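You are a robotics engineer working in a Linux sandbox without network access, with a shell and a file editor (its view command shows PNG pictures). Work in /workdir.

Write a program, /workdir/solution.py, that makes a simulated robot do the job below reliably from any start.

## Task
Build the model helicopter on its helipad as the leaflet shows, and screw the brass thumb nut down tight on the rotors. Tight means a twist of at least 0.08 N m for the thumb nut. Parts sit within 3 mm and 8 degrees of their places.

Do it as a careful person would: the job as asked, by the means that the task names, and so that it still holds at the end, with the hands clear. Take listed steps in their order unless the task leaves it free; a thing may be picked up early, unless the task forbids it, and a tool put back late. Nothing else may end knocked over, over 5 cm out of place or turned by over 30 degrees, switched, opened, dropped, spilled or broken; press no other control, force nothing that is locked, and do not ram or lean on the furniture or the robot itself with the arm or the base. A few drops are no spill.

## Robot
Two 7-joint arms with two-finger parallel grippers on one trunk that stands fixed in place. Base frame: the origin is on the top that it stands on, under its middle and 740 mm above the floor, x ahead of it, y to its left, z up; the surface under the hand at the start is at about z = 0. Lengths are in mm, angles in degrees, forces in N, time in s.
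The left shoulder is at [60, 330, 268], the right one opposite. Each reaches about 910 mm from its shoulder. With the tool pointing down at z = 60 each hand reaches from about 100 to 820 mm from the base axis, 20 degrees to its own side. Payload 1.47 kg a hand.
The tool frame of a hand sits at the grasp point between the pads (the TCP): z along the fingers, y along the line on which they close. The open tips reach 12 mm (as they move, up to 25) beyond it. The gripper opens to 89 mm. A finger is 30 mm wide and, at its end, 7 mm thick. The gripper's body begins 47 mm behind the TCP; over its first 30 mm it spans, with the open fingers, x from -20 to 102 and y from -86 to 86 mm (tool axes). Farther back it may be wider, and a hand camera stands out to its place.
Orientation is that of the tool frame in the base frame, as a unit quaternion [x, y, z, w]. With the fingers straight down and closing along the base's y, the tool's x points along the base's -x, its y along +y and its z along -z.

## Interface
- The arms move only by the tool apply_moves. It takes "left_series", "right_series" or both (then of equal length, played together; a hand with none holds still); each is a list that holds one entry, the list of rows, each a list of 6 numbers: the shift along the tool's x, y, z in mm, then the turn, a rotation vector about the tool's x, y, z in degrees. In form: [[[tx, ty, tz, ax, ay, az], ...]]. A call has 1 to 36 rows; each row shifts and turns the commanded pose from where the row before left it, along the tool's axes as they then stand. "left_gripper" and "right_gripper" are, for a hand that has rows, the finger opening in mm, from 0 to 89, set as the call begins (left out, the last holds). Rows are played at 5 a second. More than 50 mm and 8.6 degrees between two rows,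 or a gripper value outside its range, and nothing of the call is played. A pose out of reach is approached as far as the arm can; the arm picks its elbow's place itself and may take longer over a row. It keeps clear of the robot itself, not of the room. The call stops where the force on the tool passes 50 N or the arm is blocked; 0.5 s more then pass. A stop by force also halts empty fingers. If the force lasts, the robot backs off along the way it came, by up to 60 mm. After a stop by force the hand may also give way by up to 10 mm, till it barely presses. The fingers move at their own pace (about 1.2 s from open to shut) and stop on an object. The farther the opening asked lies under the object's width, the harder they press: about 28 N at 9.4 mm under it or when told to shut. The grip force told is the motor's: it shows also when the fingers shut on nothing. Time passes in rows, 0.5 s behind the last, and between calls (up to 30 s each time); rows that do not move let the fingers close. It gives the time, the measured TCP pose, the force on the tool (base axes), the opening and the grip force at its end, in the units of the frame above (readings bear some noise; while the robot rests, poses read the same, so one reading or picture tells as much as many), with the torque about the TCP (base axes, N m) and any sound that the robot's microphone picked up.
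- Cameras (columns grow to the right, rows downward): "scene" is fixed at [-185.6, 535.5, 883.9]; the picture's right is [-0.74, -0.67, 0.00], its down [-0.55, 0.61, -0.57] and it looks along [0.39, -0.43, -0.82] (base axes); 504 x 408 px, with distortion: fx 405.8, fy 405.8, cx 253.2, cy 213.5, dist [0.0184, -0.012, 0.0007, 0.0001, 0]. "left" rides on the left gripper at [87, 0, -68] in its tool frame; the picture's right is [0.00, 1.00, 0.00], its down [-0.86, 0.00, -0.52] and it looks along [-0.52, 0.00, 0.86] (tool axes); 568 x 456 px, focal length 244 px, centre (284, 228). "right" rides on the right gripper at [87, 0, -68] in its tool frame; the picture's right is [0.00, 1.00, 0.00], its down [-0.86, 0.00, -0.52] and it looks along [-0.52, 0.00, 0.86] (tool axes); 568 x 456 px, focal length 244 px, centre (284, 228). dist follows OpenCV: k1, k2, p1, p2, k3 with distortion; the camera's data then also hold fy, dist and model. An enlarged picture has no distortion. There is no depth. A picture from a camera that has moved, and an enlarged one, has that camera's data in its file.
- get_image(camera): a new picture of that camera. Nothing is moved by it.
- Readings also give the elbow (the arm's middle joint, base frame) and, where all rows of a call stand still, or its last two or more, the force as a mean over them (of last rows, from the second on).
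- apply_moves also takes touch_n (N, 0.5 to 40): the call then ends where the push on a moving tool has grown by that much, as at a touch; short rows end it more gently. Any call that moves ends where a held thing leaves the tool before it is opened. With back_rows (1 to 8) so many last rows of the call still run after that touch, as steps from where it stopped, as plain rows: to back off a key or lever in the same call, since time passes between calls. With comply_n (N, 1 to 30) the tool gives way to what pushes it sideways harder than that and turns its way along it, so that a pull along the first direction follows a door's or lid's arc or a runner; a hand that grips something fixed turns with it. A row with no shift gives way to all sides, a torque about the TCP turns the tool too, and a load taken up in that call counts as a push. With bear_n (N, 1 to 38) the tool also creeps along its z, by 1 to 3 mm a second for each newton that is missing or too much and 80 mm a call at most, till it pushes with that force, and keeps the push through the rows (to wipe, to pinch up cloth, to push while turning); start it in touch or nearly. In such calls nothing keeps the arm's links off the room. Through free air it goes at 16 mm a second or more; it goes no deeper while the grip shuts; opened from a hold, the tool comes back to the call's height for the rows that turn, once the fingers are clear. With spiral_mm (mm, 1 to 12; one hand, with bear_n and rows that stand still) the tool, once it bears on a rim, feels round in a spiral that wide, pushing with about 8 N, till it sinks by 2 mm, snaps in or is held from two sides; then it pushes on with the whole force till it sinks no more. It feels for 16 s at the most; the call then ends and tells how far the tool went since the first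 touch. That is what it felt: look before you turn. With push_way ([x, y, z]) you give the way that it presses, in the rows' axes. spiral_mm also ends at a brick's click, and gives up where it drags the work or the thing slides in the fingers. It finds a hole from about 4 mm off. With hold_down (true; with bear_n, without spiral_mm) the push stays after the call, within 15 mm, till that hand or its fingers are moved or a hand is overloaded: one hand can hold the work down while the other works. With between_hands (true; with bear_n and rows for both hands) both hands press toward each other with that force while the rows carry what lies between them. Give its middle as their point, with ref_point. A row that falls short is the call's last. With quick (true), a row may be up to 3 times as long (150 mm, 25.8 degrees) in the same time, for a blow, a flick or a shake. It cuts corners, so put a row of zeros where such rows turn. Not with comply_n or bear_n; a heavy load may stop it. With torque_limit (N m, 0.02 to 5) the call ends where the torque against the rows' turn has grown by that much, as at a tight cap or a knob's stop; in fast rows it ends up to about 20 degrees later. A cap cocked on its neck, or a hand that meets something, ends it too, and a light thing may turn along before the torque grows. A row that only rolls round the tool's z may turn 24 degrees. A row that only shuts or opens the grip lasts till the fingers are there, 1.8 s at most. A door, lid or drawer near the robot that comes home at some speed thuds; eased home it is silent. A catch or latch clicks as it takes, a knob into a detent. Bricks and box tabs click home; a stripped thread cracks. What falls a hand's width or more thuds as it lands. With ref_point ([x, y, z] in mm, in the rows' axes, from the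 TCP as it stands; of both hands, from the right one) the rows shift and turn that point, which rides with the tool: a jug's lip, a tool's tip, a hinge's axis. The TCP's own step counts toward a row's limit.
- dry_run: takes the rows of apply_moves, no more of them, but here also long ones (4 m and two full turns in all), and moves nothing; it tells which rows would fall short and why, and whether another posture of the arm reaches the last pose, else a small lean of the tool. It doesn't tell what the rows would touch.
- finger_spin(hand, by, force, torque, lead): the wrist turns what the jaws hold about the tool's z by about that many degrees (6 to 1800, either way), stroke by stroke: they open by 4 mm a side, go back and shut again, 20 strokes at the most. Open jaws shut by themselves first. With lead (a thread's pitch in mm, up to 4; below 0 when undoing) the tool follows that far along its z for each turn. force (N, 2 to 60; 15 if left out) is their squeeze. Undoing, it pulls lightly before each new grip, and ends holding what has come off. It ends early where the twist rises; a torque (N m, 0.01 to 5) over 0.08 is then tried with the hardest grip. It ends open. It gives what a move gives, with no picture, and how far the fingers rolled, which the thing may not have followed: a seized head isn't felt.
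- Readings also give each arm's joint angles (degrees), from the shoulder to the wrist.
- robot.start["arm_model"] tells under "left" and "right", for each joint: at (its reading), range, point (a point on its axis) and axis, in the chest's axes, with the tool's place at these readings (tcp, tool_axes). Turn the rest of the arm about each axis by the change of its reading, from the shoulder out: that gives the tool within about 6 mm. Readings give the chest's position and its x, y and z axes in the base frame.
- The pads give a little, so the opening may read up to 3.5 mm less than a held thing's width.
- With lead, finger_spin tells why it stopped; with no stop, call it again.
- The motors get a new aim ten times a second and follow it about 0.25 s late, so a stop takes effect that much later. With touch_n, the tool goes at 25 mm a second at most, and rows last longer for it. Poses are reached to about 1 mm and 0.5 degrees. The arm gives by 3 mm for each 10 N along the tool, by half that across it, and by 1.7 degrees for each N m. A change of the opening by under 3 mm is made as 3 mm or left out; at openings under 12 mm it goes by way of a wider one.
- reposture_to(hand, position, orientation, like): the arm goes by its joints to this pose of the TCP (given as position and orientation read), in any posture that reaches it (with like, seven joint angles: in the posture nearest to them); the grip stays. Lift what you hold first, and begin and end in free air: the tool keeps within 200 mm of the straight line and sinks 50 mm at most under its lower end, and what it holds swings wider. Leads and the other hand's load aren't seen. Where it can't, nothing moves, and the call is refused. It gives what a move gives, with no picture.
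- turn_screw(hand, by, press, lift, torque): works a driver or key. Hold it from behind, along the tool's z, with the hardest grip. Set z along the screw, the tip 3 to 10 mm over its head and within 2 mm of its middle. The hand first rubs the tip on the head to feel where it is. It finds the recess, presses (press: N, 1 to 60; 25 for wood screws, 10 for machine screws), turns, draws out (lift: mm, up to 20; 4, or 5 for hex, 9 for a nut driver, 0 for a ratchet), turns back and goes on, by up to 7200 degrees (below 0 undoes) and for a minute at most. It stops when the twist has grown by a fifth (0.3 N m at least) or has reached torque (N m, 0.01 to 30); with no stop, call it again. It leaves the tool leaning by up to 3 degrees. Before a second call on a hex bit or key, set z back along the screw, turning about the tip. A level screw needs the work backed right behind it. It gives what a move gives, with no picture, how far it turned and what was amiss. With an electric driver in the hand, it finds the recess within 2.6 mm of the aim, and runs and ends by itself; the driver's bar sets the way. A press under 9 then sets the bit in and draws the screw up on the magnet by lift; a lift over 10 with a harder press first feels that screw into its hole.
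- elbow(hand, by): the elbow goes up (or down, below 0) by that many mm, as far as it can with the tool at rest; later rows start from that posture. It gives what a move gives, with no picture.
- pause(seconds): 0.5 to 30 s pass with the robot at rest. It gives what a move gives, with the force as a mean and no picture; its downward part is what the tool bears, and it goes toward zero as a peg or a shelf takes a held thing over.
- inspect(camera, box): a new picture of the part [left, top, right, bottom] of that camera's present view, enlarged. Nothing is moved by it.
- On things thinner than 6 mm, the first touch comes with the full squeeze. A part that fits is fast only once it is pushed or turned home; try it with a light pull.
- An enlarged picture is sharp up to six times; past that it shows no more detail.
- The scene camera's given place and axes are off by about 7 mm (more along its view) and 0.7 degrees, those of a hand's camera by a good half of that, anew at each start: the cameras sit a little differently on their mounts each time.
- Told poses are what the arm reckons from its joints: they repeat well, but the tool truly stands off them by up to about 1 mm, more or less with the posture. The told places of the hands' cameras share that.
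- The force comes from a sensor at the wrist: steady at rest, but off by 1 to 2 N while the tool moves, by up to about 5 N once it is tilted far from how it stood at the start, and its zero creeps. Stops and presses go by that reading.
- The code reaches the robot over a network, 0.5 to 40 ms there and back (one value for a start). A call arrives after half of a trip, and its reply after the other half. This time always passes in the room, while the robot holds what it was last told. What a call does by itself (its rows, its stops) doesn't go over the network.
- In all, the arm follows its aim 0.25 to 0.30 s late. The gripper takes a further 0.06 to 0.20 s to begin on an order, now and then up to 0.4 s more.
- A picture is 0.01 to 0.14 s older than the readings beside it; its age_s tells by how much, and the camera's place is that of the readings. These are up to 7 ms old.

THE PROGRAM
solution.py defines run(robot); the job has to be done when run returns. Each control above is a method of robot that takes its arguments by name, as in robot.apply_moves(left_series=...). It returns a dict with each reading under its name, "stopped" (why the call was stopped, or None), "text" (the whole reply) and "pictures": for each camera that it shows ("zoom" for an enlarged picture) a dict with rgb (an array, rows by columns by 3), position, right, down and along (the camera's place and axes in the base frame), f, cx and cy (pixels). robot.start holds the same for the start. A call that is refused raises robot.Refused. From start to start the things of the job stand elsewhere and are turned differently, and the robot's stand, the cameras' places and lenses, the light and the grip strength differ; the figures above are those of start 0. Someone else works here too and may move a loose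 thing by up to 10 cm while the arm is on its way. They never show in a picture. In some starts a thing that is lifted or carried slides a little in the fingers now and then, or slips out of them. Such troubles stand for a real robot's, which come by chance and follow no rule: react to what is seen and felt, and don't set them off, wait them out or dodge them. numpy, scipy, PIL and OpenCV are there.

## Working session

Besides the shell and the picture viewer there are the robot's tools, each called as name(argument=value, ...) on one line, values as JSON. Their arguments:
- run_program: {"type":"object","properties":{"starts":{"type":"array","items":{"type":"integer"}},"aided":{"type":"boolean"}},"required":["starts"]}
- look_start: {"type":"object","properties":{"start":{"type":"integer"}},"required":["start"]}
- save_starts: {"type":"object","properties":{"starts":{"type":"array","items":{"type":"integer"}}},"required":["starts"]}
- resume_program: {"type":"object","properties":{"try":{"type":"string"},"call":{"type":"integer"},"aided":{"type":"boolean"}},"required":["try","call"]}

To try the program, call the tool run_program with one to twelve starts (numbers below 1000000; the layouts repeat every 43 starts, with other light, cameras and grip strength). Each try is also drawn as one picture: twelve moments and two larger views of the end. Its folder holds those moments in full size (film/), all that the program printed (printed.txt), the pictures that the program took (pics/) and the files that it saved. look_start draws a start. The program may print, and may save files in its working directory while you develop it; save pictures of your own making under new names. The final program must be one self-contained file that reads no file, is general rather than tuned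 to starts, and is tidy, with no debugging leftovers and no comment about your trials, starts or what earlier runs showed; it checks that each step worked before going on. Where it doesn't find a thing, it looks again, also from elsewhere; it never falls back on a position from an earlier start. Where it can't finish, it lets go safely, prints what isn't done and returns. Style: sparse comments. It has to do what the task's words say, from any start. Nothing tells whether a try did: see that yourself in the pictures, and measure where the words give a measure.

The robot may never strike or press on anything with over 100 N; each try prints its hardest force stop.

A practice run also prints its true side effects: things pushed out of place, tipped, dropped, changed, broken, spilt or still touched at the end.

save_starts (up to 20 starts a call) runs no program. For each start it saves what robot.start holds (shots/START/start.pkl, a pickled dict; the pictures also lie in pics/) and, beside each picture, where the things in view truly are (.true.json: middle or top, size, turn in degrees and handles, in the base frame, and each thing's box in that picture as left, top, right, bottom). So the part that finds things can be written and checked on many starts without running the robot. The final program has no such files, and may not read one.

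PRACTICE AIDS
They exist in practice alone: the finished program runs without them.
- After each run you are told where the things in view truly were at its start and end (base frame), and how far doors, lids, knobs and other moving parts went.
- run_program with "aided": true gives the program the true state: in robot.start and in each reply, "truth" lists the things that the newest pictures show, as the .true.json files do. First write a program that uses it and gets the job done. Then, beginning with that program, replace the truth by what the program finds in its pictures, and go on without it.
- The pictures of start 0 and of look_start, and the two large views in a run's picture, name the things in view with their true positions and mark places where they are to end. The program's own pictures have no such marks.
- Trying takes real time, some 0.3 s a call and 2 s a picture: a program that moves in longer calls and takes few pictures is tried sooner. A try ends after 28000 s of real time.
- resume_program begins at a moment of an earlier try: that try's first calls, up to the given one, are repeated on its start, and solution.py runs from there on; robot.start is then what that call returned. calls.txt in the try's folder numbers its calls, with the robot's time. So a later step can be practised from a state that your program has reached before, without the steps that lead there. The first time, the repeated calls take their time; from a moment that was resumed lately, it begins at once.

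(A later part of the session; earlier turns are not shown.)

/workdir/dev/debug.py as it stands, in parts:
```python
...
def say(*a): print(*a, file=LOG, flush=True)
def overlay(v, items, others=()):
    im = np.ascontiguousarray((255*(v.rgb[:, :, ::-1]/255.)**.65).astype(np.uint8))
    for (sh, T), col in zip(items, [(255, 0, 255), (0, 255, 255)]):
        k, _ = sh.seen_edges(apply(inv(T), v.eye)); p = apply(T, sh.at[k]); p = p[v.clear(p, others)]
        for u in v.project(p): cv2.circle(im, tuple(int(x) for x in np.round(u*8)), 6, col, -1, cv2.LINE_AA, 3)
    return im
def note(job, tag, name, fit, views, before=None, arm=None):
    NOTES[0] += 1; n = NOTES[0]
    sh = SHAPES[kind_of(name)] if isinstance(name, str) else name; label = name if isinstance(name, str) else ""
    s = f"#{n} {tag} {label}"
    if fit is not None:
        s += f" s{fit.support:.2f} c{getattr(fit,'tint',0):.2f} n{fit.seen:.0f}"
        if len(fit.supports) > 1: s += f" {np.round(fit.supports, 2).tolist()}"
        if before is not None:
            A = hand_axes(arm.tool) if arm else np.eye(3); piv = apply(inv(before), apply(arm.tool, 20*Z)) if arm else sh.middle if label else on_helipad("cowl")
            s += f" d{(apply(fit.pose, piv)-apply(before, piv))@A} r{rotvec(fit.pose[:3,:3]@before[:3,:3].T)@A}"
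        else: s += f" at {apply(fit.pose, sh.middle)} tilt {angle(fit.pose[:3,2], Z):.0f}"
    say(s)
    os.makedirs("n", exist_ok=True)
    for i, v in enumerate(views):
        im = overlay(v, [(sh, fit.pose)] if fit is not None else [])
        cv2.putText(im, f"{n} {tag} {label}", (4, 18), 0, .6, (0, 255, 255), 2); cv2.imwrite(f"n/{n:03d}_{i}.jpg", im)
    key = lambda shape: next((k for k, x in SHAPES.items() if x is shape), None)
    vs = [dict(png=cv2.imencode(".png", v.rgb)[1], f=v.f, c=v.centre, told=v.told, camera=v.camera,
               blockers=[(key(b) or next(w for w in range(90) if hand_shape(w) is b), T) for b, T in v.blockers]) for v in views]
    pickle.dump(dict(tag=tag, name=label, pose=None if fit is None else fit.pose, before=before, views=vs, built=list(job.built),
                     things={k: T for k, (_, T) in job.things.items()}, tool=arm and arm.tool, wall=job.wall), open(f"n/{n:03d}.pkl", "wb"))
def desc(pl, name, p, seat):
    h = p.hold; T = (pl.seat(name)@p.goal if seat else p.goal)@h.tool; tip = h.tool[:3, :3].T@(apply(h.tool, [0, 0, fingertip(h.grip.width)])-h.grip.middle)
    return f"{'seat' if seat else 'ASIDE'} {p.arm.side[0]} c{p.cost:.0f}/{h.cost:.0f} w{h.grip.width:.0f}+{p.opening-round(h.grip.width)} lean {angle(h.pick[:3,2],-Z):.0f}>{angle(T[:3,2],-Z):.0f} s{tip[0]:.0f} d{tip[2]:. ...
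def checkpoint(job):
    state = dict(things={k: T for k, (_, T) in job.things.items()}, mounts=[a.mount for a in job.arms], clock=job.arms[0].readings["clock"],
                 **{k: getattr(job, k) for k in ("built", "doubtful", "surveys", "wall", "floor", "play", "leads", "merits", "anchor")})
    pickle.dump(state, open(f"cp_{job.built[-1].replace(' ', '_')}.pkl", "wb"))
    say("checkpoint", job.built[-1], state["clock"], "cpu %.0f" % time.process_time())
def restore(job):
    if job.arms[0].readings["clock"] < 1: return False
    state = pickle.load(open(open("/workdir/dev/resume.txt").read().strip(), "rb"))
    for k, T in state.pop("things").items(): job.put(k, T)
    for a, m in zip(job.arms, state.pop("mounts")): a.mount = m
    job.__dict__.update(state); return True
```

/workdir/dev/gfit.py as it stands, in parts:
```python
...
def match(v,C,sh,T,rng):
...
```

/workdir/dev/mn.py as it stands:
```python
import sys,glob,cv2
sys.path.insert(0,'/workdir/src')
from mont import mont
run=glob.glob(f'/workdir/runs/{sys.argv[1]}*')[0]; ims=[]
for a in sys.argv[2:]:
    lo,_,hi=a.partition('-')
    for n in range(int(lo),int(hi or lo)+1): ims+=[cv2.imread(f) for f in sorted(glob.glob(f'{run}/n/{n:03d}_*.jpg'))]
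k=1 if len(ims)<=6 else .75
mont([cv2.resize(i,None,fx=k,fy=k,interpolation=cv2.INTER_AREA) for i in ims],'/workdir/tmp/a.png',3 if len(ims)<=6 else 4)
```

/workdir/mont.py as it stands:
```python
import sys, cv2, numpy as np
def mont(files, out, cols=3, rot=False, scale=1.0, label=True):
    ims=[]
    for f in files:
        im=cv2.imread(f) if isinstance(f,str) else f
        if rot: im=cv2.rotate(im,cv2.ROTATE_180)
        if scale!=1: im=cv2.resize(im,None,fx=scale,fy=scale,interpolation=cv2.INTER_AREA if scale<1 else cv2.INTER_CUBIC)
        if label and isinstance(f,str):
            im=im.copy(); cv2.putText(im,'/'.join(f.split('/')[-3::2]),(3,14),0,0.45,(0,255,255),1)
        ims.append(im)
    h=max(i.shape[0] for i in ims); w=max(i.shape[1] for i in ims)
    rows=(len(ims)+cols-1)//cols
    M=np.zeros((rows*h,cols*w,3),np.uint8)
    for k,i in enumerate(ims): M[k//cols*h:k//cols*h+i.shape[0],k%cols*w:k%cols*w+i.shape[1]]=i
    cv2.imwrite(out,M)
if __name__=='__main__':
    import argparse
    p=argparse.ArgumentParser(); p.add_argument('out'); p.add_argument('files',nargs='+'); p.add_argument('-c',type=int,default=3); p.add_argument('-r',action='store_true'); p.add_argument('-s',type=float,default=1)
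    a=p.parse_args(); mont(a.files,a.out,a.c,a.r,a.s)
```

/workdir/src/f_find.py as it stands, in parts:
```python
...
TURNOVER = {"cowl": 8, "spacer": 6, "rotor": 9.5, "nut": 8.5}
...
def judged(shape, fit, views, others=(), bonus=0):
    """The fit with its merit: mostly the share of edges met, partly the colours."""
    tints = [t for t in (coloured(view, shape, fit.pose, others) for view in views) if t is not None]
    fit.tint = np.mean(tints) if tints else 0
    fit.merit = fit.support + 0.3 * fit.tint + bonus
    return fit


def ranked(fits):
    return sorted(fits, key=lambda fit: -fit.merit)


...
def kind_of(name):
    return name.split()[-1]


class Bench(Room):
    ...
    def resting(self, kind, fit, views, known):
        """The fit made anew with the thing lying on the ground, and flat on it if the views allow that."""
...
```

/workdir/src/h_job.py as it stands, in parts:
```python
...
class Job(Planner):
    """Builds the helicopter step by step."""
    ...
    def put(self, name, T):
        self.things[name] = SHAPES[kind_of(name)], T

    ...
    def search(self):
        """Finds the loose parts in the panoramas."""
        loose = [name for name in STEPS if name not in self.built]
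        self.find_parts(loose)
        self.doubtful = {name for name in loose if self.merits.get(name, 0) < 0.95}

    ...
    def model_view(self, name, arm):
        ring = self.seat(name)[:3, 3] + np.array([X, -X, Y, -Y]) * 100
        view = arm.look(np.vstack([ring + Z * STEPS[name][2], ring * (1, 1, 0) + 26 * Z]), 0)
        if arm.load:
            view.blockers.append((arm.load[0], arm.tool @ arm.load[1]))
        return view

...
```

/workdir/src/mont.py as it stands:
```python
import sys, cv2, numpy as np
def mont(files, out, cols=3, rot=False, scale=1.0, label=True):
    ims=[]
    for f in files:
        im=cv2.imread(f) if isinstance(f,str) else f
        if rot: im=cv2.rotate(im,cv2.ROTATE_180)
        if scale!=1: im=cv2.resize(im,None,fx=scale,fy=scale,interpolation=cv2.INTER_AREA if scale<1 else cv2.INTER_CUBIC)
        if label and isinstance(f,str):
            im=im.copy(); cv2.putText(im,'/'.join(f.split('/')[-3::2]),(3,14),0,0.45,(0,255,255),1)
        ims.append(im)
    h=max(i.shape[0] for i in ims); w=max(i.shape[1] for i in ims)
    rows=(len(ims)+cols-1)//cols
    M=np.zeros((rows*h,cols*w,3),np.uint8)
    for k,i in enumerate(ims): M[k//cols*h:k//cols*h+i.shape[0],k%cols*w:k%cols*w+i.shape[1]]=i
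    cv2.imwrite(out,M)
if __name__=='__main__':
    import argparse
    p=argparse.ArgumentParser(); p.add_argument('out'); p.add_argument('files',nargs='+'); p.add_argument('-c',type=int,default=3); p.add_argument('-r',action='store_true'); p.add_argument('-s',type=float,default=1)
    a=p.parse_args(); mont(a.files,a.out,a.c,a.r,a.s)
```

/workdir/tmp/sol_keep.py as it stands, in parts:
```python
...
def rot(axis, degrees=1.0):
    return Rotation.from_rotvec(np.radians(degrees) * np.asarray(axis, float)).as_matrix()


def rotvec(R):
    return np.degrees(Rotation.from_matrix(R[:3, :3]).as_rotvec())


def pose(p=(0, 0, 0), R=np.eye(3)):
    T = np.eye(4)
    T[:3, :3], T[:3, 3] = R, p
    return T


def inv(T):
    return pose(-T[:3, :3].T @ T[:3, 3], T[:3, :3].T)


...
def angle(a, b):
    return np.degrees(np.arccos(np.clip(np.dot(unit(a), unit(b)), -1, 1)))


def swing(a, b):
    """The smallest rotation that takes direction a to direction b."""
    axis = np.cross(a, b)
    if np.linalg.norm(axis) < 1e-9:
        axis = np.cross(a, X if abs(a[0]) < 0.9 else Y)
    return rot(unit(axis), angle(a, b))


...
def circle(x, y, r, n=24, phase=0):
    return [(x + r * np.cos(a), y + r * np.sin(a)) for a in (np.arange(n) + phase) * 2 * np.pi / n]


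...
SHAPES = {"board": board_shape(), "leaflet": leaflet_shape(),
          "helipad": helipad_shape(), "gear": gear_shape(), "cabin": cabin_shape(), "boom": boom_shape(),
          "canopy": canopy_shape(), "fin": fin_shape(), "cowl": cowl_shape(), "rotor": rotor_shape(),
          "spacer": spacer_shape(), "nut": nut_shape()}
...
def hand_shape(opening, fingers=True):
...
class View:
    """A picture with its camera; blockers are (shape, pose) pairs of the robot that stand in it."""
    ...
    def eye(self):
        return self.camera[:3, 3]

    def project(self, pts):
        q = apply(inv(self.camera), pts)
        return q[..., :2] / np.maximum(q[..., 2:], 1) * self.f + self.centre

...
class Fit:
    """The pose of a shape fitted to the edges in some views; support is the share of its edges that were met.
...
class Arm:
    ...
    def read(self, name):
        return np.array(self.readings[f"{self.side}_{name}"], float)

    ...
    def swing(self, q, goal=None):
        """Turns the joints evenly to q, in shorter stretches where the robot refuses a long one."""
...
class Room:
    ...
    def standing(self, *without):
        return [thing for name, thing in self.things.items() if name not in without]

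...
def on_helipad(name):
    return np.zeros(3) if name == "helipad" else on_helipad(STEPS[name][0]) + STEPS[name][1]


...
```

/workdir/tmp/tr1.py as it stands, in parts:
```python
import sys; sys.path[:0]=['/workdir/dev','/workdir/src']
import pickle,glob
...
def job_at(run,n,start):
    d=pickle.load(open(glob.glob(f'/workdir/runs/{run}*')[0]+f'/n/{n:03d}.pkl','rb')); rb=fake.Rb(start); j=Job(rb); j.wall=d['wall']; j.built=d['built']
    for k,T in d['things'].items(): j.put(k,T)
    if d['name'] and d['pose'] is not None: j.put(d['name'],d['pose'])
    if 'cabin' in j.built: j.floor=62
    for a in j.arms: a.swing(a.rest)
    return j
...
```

View /workdir/tmp/a.png

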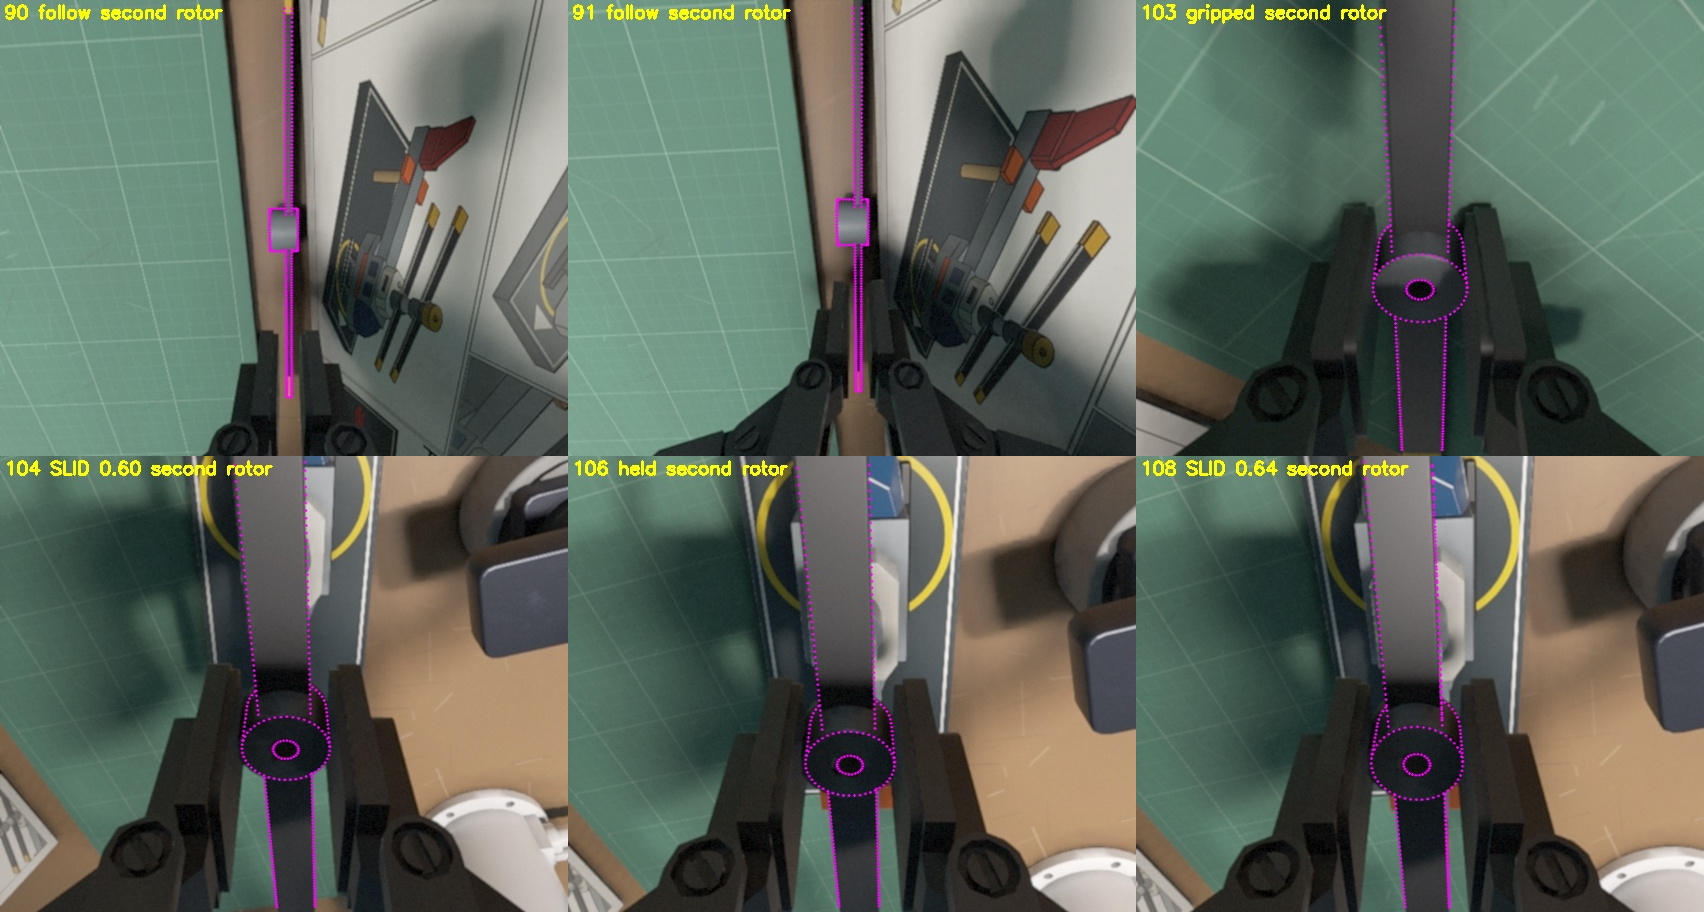

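```bash
cd /workdir; sed -n 1,59p src/f_find.py; cat > dev/notes.py <<'E'
import sys; sys.path[:0]=['/workdir/dev','/workdir/src']
import pickle,glob,time
from h_job import *
import h_job,fake
from mont import mont
np.set_printoptions(precision=2,suppress=True,linewidth=200)
_src=open('/workdir/dev/debug.py').read(); exec(_src[_src.index('def overlay'):_src.index('def note')]); exec(_src[_src.index('def desc'):_src.index('def checkpoint')])
h_job.say=print; h_job.note=lambda *a,**k:0; h_job.desc=desc
def rundir(run): return (glob.glob(f'/workdir/runs/{run}')+glob.glob(f'/workdir/runs/{run}*'))[0]
def unview(d):
    v=View(dict(rgb=cv2.imdecode(d['png'],1),f=d['f'],cx=d['c'][0]+.5,cy=d['c'][1]+.5,position=d['told'][:3,3],right=d['told'][:3,0],down=d['told'][:3,1],along=d['told'][:3,2]))
    v.camera=d['camera']; v.blockers=[(SHAPES[b] if isinstance(b,str) else hand_shape(b),T) for b,T in d['blockers']]; return v
def load(run,n,start=0):
    d=pickle.load(open(rundir(run)+f'/n/{n:03d}.pkl','rb')); j=Job(fake.Rb(start)); j.wall=d['wall']; j.built=d['built']; j.play=.5
    for k,T in d['things'].items(): j.put(k,T)
    j.anchor=j.things['helipad'][1]; j.back=j.things['board'][1][0,3]+385
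    if 'cabin' in j.built: j.floor=62
    for a in j.arms: a.swing(a.rest)
    return j,d,[unview(v) for v in d['views']]
def find(run,pat):
    import re
    return [int(l.split()[0][1:]) for l in open(rundir(run)+'/log.txt') if l[0]=='#' and re.search(pat,l)]
E
cat > tmp/flip.py <<'E'
import sys; sys.path.insert(0,'/workdir/dev')
from notes import *
def both(run,n):
    j,d,vs=load(run,n); name=d['name']; k=kind_of(name); sh=SHAPES[k]; known=j.standing(name,'board')+j.plinths; out=[]
    for S in (np.eye(4),pose((0,0,2*TURNOVER[k]),rot(X,180))):
        T=d['pose']@S
        if d['tag']=='follow': f=ranked(judged(sh,Fit(sh,T,vs,r,(4,4,.02,.02,.02,5),others=known),vs,known) for r in ((6,4,2.5,1.5,1),(3,2,1.5,1)))[0]
        else: f=ranked(j.resting(k,judged(sh,Fit(sh,T,vs,r,(10,10,4,8,8,10),others=known,play=.5),vs,known),vs,known) for r in ((3,2,1.2),(8,5,3,2,1.5,1.2)))[0]
        out.append(f'{f.merit:.2f} s{f.support:.2f} t{angle(f.pose[:3,2],Z):.0f}')
    print(run,n,d['tag'],name,out)
for n in (89,92,96,97,98,100,101,102,110,111,112,120,121,122,124,125,126): both('027_start10',n)
for s in (2,3,4,5,7):
    for n in find(f'027_start{s}','(follow|examine) (nut|rotor)')[:4]: both(f'027_start{s}',n)
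E
python tmp/flip.py
```

```text
from e_room import *

# A colour is a stretch in (log red/green, log blue/green), its width, and a range of log brightness.
COLOURS = {"green": ((-0.56, -0.12), (-0.3, -0.25), 0.08, 2.8, 6), "blue": ((-0.75, 0.45), (-0.3, 0.28), 0.12, 2, 6),
           "slate": ((-0.2, 0.04), (0.06, -0.06), 0.08, 3, 6), "grey": ((-0.2, 0.06), (0.05, -0.03), 0.08, 3.7, 5.4),
           "dark": ((-0.14, -0.03), (0.05, 0), 0.09, 1, 4.4), "white": ((-0.08, 0), (0.08, -0.1), 0.07, 4.6, 6),
           "steel": ((-0.3, 0.12), (0.04, -0.04), 0.09, 3.7, 6), "red": ((0.55, -0.1), (1.4, -0.25), 0.14, 2, 6),
           "orange": ((0.62, -0.6), (0.9, -1.15), 0.12, 3.2, 6), "wood": ((0.12, -0.2), (0.25, -0.5), 0.1, 3.6, 6),
           "yellow": ((0.12, -0.72), (0.25, -1.6), 0.12, 4, 6), "brass": ((-0.12, -0.62), (0.2, -1.6), 0.22, 2.6, 6)}

# Each thing's telling colour, the middle and the radius of that patch.
PATCHES = {"leaflet": ("white", (0, 0, 0), 200), "helipad": ("slate", (0, 0, 18), 110), "gear": ("dark", (0, 0, 10), 28),
           "cabin": ("grey", (0, 0, 28), 45), "boom": ("orange", (-27, 0, 12), 22), "canopy": ("blue", (-3, 0, 14), 16),
           "fin": ("red", (1, 0, 14), 14), "cowl": ("white", (0, 0, 12), 20), "rotor": ("yellow", (96, 0, 9), 8),
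           "spacer": ("steel", (0, 0, 8), 7), "nut": ("brass", (0, 0, 9), 11)}
ROUND = ("spacer", "nut")
# Turned over about a line at this height, these parts look the same or nearly so.
TURNOVER = {"cowl": 8, "spacer": 6, "rotor": 9.5, "nut": 8.5}


def likeness(rgb, colour):
    a, b, width, darkest, brightest = COLOURS[colour]
    log = np.log(rgb + np.float32(6))
    chroma, along = log[..., ::2] - log[..., 1:2] - np.float32(a), np.subtract(b, a, dtype=np.float32)
    off = chroma - np.clip(chroma @ along / (along @ along), 0, 1)[..., None] * along
    beyond = log.mean(-1) - np.clip(log.mean(-1), darkest, brightest)
    return np.exp(-0.5 * (off[..., 0] ** 2 + off[..., 1] ** 2) / width ** 2 - 12 * beyond ** 2)


def coloured(view, shape, T, others=()):
    """How well the colours in the view agree with a shape's, or None if it is out of sight."""
    pts, normals, colours = shape.skin
    facing = np.sum(unit(apply(inv(T), view.eye) - pts) * normals, 1)
    k = np.flatnonzero((facing > 0.1) & view.clear(apply(T, pts), [(shape, T), *others]))
    if len(k) < 8:
        return None
    rgb = sample(view.image, view.project(apply(T, pts[k]))[None])[0]
    return sum(likeness(rgb, c) @ (facing[k] * (colours[k] == c)) for c in set(colours[k])) / facing[k].sum()


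@functools.lru_cache(maxsize=None)
class Balance:
    """For directions of a part that may point up: which rest it falls into, and how surely."""

    def __init__(self, kind):
        shape = SHAPES[kind]
        centre = np.average([s.points.mean(0) for s in shape.solids], 0, [ConvexHull(s.points).volume for s in shape.solids])
        planes = ConvexHull(shape.points - centre).equations
        turn, z = np.arange(900) * np.pi * (3 - 5 ** 0.5), np.linspace(-0.999, 0.999, 900)
        ups = np.c_[np.sqrt(1 - z ** 2) * np.cos(turn), np.sqrt(1 - z ** 2) * np.sin(turn), z]
        rests = ups
        for _ in range(12):
            rests = -planes[np.argmax(rests @ planes[:, :3].T / planes[:, 3], 1), :3]
        self.stable = unit(np.unique(rests.round(3), axis=0))
        self.ups, rests = np.vstack([self.stable, ups]), np.vstack([self.stable, rests])
        self.fall, self.tilt = (np.degrees(np.arccos(np.clip(c, -1, 1))) for c in (np.sum(self.ups * rests, 1), rests[:, 2]))
        nearest_worse = np.where(self.tilt > self.tilt[:, None] + 20, self.ups @ self.ups.T, -1).max(1)
        self.margin, self.depth = np.degrees(np.arccos(nearest_worse)), -np.min(shape.points @ self.ups.T, 0)

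027_start10 89 examine second rotor ['1.04 s0.81 t90', '0.96 s0.74 t90']
027_start10 92 examine second rotor ['1.11 s0.86 t90', '1.01 s0.79 t90']
027_start10 96 examine second rotor ['0.85 s0.67 t79', '0.78 s0.62 t100']
027_start10 97 follow second rotor ['0.84 s0.67 t80', '0.78 s0.62 t100']
027_start10 98 follow second rotor ['0.80 s0.64 t80', '0.77 s0.62 t100']
027_start10 100 examine second rotor ['0.96 s0.69 t0', '1.06 s0.78 t180']
027_start10 101 follow second rotor ['0.98 s0.76 t0', '0.93 s0.69 t180']
027_start10 102 follow second rotor ['1.00 s0.77 t0', '0.90 s0.67 t180']
027_start10 110 examine second rotor ['0.97 s0.68 t0', '1.10 s0.78 t180']
027_start10 111 follow second rotor ['0.91 s0.66 t0', '0.78 s0.55 t180']
027_start10 112 follow second rotor ['0.91 s0.72 t0', '0.80 s0.62 t180']
027_start10 120 examine second rotor ['1.09 s0.77 t180', '0.93 s0.64 t0']
027_start10 121 follow second rotor ['1.14 s0.88 t180', '1.02 s0.78 t0']
027_start10 122 follow second rotor ['1.04 s0.78 t180', '0.98 s0.74 t0']
027_start10 124 examine second rotor ['1.10 s0.81 t0', '1.00 s0.72 t180']
027_start10 125 follow second rotor ['1.09 s0.85 t0', '0.98 s0.74 t180']
027_start10 126 follow second rotor ['0.97 s0.78 t0', '0.89 s0.69 t180']
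027_start2 65 follow rotor ['1.05 s0.85 t0', '0.96 s0.74 t180']
027_start2 66 follow rotor ['0.99 s0.84 t0', '0.88 s0.71 t180']
027_start2 92 follow nut ['1.10 s0.91 t0', '0.68 s0.50 t180']
027_start2 93 follow nut ['1.05 s0.90 t0', '0.67 s0.52 t180']
027_start3 62 follow rotor ['1.05 s0.82 t0', '0.98 s0.77 t180']
027_start3 63 follow rotor ['1.02 s0.78 t0', '0.93 s0.69 t180']
027_start3 96 follow nut ['1.08 s0.88 t0', '0.69 s0.49 t180']
027_start3 97 follow nut ['1.11 s0.89 t0', '0.71 s0.49 t180']
027_start4 64 follow rotor ['1.02 s0.81 t0', '0.94 s0.71 t180']
027_start4 65 follow rotor ['0.96 s0.78 t0', '0.89 s0.69 t180']
027_start4 93 follow nut ['1.12 s0.91 t0', '0.70 s0.49 t180']
027_start4 94 follow nut ['1.11 s0.87 t0', '0.71 s0.47 t180']
027_start5 82 follow rotor ['1.11 s0.85 t0', '1.00 s0.76 t180']
027_start5 83 follow rotor ['1.02 s0.77 t0', '0.94 s0.70 t180']
027_start5 121 examine nut ['1.18 s0.92 t42', '0.75 s0.51 t138']
027_start5 122 examine nut ['1.16 s0.91 t41', '0.74 s0.50 t139']
027_start7 61 follow rotor ['1.17 s0.90 t0', '1.04 s0.78 t180']
027_start7 62 follow rotor ['1.11 s0.86 t0', '0.99 s0.74 t180']
027_start7 98 follow nut ['1.11 s0.88 t0', '0.70 s0.47 t180']
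027_start7 99 follow nut ['1.15 s0.90 t0', '0.72 s0.49 t180']
```

```bash
cd /workdir; python dev/mn.py 027_start10 95-100
```

```text
(no output)
```

View /workdir/tmp/a.png

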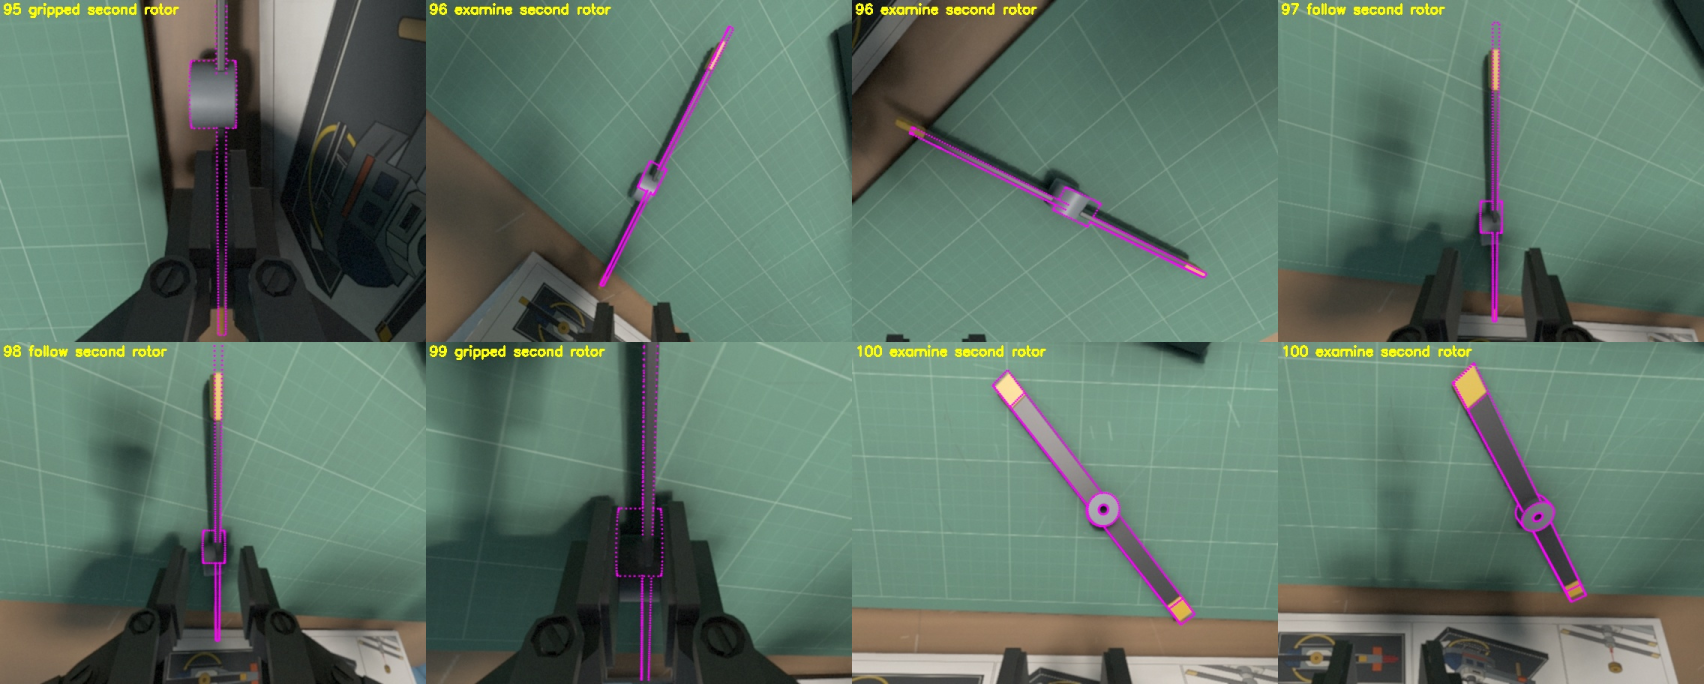

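```bash
cd /workdir; cat > tmp/pole.py <<'E'
import sys; sys.path.insert(0,'/workdir/dev')
from notes import *
ims=[]
for n in (6,0,9,1):
    st=pickle.load(open(f'shots/{n}/start.pkl','rb')); v=View(st['pictures']['scene']); im=cv2.resize(np.ascontiguousarray(v.rgb[:,:,::-1]),None,fx=1.6,fy=1.6)
    for x in (-200,-100,0,100):
        for z in range(0,1001,100):
            u=v.project(np.array([x,0,z],float))*1.6
            if np.all(np.abs(u)<3000): cv2.circle(im,tuple(u.astype(int).tolist()),3,{-200:(255,0,0),-100:(0,255,0),0:(0,0,255),100:(0,255,255)}[x],-1)
    ims.append(im)
mont(ims,'tmp/a.png',2)
E
python tmp/pole.py
```

```text
(no output)
```

View /workdir/tmp/a.png

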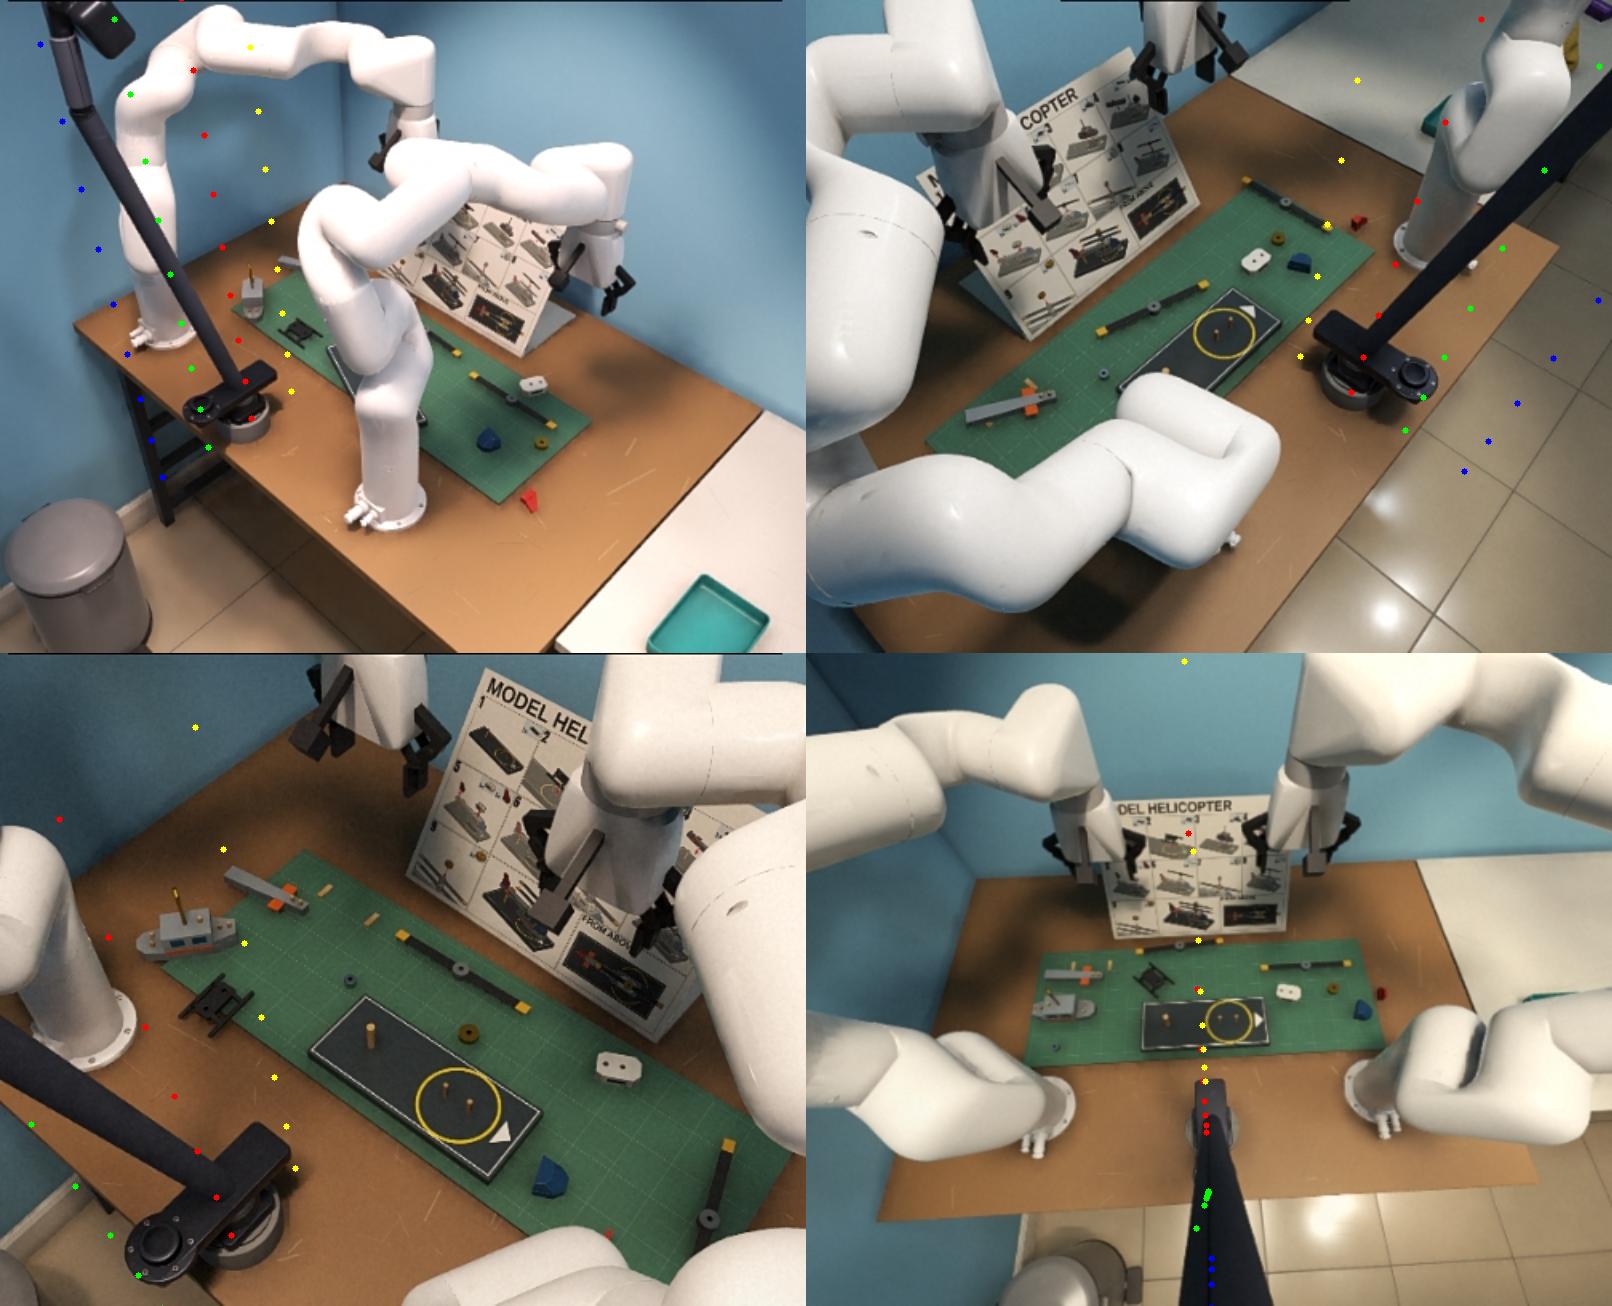

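```bash
cd /workdir; cat > tmp/stat1.py <<'E'
import sys; sys.path.insert(0,'/workdir/dev')
from notes import *
import re,collections
S=collections.defaultdict(list)
for s in range(2,12):
    run=f'027_start{s}'; out=[]
    for l in open(rundir(run)+'/log.txt'):
        m=re.match(r'#(\d+) sits (\S+) (\S+) (.*?) s([\d.]+)',l)
        if m:
            S[m[4]].append(f'{m[5]}/{max(m[2],m[3])}'.replace('0.','.'))
            if m[4] in('boom','fin'):
                d=pickle.load(open(rundir(run)+f'/n/{int(m[1]):03d}.pkl','rb')); T=inv(d['things']['helipad'])@d['pose']
                out.append((m[4],(T[:3,3]-on_helipad(m[4])).round(1).tolist(),round(rotvec(T)[2],1)))
    print(s,out)
for k,v in S.items(): print(k,*v)
E
python tmp/stat1.py; python -c "
import json;print(json.load(open('shots/3/pics/000_scene.true.json'))['things'][:2])"
```

```text
2 [('boom', [-0.5, 0.1, 0.3], np.float64(-0.0)), ('fin', [-0.3, -0.2, 0.1], np.float64(0.1))]
3 [('boom', [-0.5, 0.5, 1.1], np.float64(-0.2)), ('fin', [0.8, 1.6, -0.1], np.float64(1.5))]
4 [('boom', [-0.8, 0.1, 0.7], np.float64(-0.2)), ('fin', [0.2, 0.6, 0.5], np.float64(-0.1))]
5 [('boom', [-0.3, -0.0, 0.4], np.float64(0.0)), ('fin', [-0.2, -1.5, -0.2], np.float64(0.1))]
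6 [('boom', [0.1, 0.7, 0.2], np.float64(-0.1)), ('fin', [-0.4, 2.0, 0.2], np.float64(-1.2))]
7 [('boom', [-0.1, -0.4, 0.4], np.float64(-0.2)), ('fin', [-1.5, 0.7, -0.4], np.float64(-0.6))]
8 [('boom', [-0.6, 0.2, 0.5], np.float64(0.2)), ('fin', [-1.0, 0.6, 1.0], np.float64(-0.5))]
9 [('boom', [-0.5, 0.3, 0.4], np.float64(0.3)), ('fin', [0.1, 0.3, 0.1], np.float64(0.5))]
10 [('boom', [0.0, 0.3, 0.5], np.float64(-0.2)), ('fin', [-0.5, 0.1, -0.1], np.float64(-0.9))]
11 [('boom', [-0.3, 0.1, 0.5], np.float64(0.0)), ('fin', [0.1, 0.9, 0.1], np.float64(0.7))]
gear .83/.48 .78/.46 .72/.66 .83/.51 .70/.45 .82/.49 .76/.49 .80/.70 .81/.75 .81/.53
cabin .92/.84 .88/.76 .86/.43 .90/.82 .87/.80 .82/.69 .89/.44 .80/.40 .82/.41 .85/.67
boom .95/.78 .97/.59 .90/.79 .95/.80 .94/.62 .95/.82 .96/.83 .95/.84 .87/.79 .95/.79
canopy .95/.92 .88/.74 .84/.79 .82/.74 .89/.82 .82/.72 .84/.73 .82/.61 .72/.70 .87/.65
cowl .96/.73 .96/.56 .92/.91 .92/.72 .92/.41 .89/.82 .94/.68 .88/.66 .89/.76 .89/.70
fin .88/.57 .94/.71 .92/.85 .87/.60 .82/.64 .91/.67 .95/.89 .84/.52 .86/.59 .90/.57
rotor .91/.77 .91/.75 .91/.86 .90/.81 .27/.18 .30/.26 .87/.72 .87/.71 .85/.69 .89/.73 .88/.79
spacer .86/.81 .89/.50 .79/.76 .75/.71 .77/.55 .75/.76 .75/.66 .87/.82 .55/.62 .77/.61 .73/.75 .71/.65
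second rotor .91/.76 .90/.84 .87/.81 .86/.82 .83/.71 .86/.78 .46/.38 .88/.69 .86/.70
[{'name': 'helipad', 'centre': [191.0, 150.0, 34.0], 'size': [270.0, 110.0, 57.0], 'yaw': -32.0, 'tilt': 3, 'foot_top_z': [-1.0, 70.0], 'box': [151, 227, 288, 318]}, {'name': 'landing gear', 'centre': [350.0, 343.0, 16.0], 'size': [84.0, 56.0, 15.0], 'yaw': 60.0, 'tilt': 0, 'foot_top_z': [8.0, 23.0], 'box': [183, 152, 217, 189]}]
```

```bash
cd /workdir; cat > dev/tries.py <<'E'
import sys,glob,re,collections
S=collections.defaultdict(list)
for f in sorted(sum((glob.glob(f'/workdir/runs/{a}*/log.txt') for a in sys.argv[1:]),[])):
    name=None; s=re.search(r'start(\d+)',f)[1]
    for l in open(f):
        if l.startswith('== '): name=l[3:].split(' seat')[0].split(' ASIDE')[0]; cur=[s,0,0]
        elif l.startswith(' try'):
            cur[1]+=1
            if cur[1]==1: S[name].append(cur)
        elif l.startswith('  lower'): cur[2]+=1
for k,v in S.items(): print(k,len(v),[f'{s}:{a}t{b}l' for s,a,b in v if a>1 or b>1])
E
python dev/tries.py 027; grep -h "gripped boom\|held boom\|SLID.*boom" runs/027*/log.txt | cut -d' ' -f2- | cut -c1-80 | head -40
```

```text
gear 11 ['11:2t2l', '2:2t2l']
cabin 10 ['5:3t3l']
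boom 11 ['4:4t4l', '5:4t4l']
canopy 10 []
cowl 10 ['11:3t3l', '3:2t3l', '4:1t3l', '5:1t3l', '7:3t3l', '8:2t3l']
fin 10 ['4:3t3l', '5:2t2l']
rotor 21 ['11:3t3l', '2:1t3l', '3:2t2l', '5:3t7l', '6:8t22l', '6:8t36l', '6:8t29l', '6:8t50l', '6:8t29l', '6:8t43l', '6:8t29l', '6:8t29l', '6:8t22l', '6:8t8l', '6:8t22l', '7:2t3l', '8:2t2l']
spacer 9 ['3:4t5l', '7:2t2l', '8:2t2l']
second rotor 11 ['10:8t64l', '10:8t64l', '10:3t11l', '11:3t3l', '3:3t3l', '4:2t9l', '7:3t3l']
nut 9 ['10:3t3l', '11:2t2l', '3:3t3l', '9:3t3l']
gripped boom s0.88 c0.44 n110 d[ 0.4 -0.7  0.3] r[ 0.2  0.5 -0.6]
held boom s0.88 c0.34 n116 d[-0.1  0.3  0.1] r[-0.1 -0.4  0.1]
held boom s0.87 c0.35 n125 d[-0.5 -0.1 -0. ] r[ 0.1 -0.  -0.1]
gripped boom s0.94 c0.73 n130 d[ 0.6 -0.8  1.2] r[ 0.1 -0.7  0.5]
held boom s0.85 c0.82 n130 d[0.5 1.6 0.1] r[-0.2 -0.2 -0.2]
held boom s0.87 c0.78 n130 d[-0.2 -0.1 -0. ] r[-0.1  0.3  0.1]
gripped boom s0.92 c0.81 n128 d[0.1 0.2 0.6] r[-0.4 -0.3 -0.5]
held boom s0.93 c0.89 n130 d[-0.4 -1.4 -0. ] r[0.2 0.1 0.2]
held boom s0.93 c0.91 n128 d[-0.2  0.1  0.1] r[ 0.  -0.1  0. ]
gripped boom s0.74 c0.76 n172 d[-2.  -0.2 -0.1] r[-0.1 -0.1  0.2]
held boom s0.69 c0.82 n175 d[ 1.3  0.3 -0. ] r[-0.1  0.  -0.1]
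held boom s0.55 c0.22 n171 d[ 0.3 -0.  -0. ] r[-0.  -0.2 -0. ]
gripped boom s0.93 c0.43 n125 d[-0.2 -0.4  0.6] r[-0. -0.  0.]
held boom s0.88 c0.46 n126 d[-0.5 -0.5  0.1] r[ 0.1 -0.7  0.1]
held boom s0.88 c0.44 n128 d[ 0.  -0.1 -0. ] r[-0.   0.1  0. ]
held boom s0.89 c0.46 n128 d[-0.3 -0.1  0. ] r[-0.   0.  -0.1]
gripped boom s0.92 c0.68 n128 d[0.2 1.2 0.6] r[ 0.1 -0.2  0.2]
gripped boom s0.95 c0.61 n127 d[-0.1  1.1  0.6] r[-0.4  0.1 -0.3]
held boom s0.85 c0.93 n127 d[ 0.7 -0.8 -0. ] r[ 0.  -0.  -0.1]
held boom s0.84 c0.88 n128 d[ 0.2 -0.3 -0.1] r[0.  0.2 0. ]
held boom s0.90 c0.91 n128 d[-0.1 -0.   0. ] r[-0.  -0.3 -0. ]
gripped boom s0.61 c0.84 n181 d[-0.7 -0.2 -0.3] r[-0.5  1.2 -0.5]
SLID 0.58 boom s0.77 c0.55 n163 d[ 2.2  1.4 -3. ] r[ 0.2 -1.8  0.3]
held boom s0.71 c0.35 n158 d[-0.   0.1  0. ] r[ 0.   0.2 -0.2]
held boom s0.67 c0.36 n156 d[0.4 0.1 0. ] r[ 0.  -0.1  0.2]
gripped boom s0.74 c0.86 n159 d[ 0.5  1.4 -0.1] r[-0.   0.  -0.5]
held boom s0.77 c0.52 n181 d[-0.8 -0.1 -0. ] r[-0. -0. -0.]
held boom s0.66 c0.27 n160 d[-0.5  0.1  0. ] r[-0.   0.1 -0. ]
gripped boom s0.92 c0.43 n130 d[ 0.  -2.   0.2] r[0.2 0.6 0. ]
SLID 0.29 boom s0.92 c0.93 n130 d[ 1.6  1.9 -1.1] r[ 0.2 -3.1  0.2]
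held boom s0.92 c0.94 n132 d[-0.1 -0.   0. ] r[-0.  -0.2  0. ]
gripped boom s0.91 c0.36 n128 d[0.5 0.5 1.1] r[ 0.2 -0.4 -0.4]
held boom s0.88 c0.60 n127 d[-0.4 -1.   0.1] r[ 0.1 -0.2 -0. ]
held boom s0.90 c0.56 n128 d[-0.1 -0.3  0.1] r[-0.1 -0.  -0.2]
gripped boom s0.78 c0.77 n182 d[-2.6  0.1  0.2] r[-0.2 -0.8 -0.3]
held boom s0.73 c0.59 n182 d[-1.4  0.3 -0. ] r[-0.   0.3 -0.1]
held boom s0.70 c0.47 n182 d[-0.7 -0.2  0. ] r[ 0.  -0.2  0.2]
gripped boom s0.90 c0.86 n130 d[0.4 0.2 1. ] r[ 0.1 -0.5 -0.2]
held boom s0.87 c0.90 n128 d[-0.1  0.8  0.1] r[-0.1 -0.3 -0.2]
held boom s0.89 c0.87 n128 d[-0.  -0.6  0. ] r[-0.1  0.2 -0.1]
```

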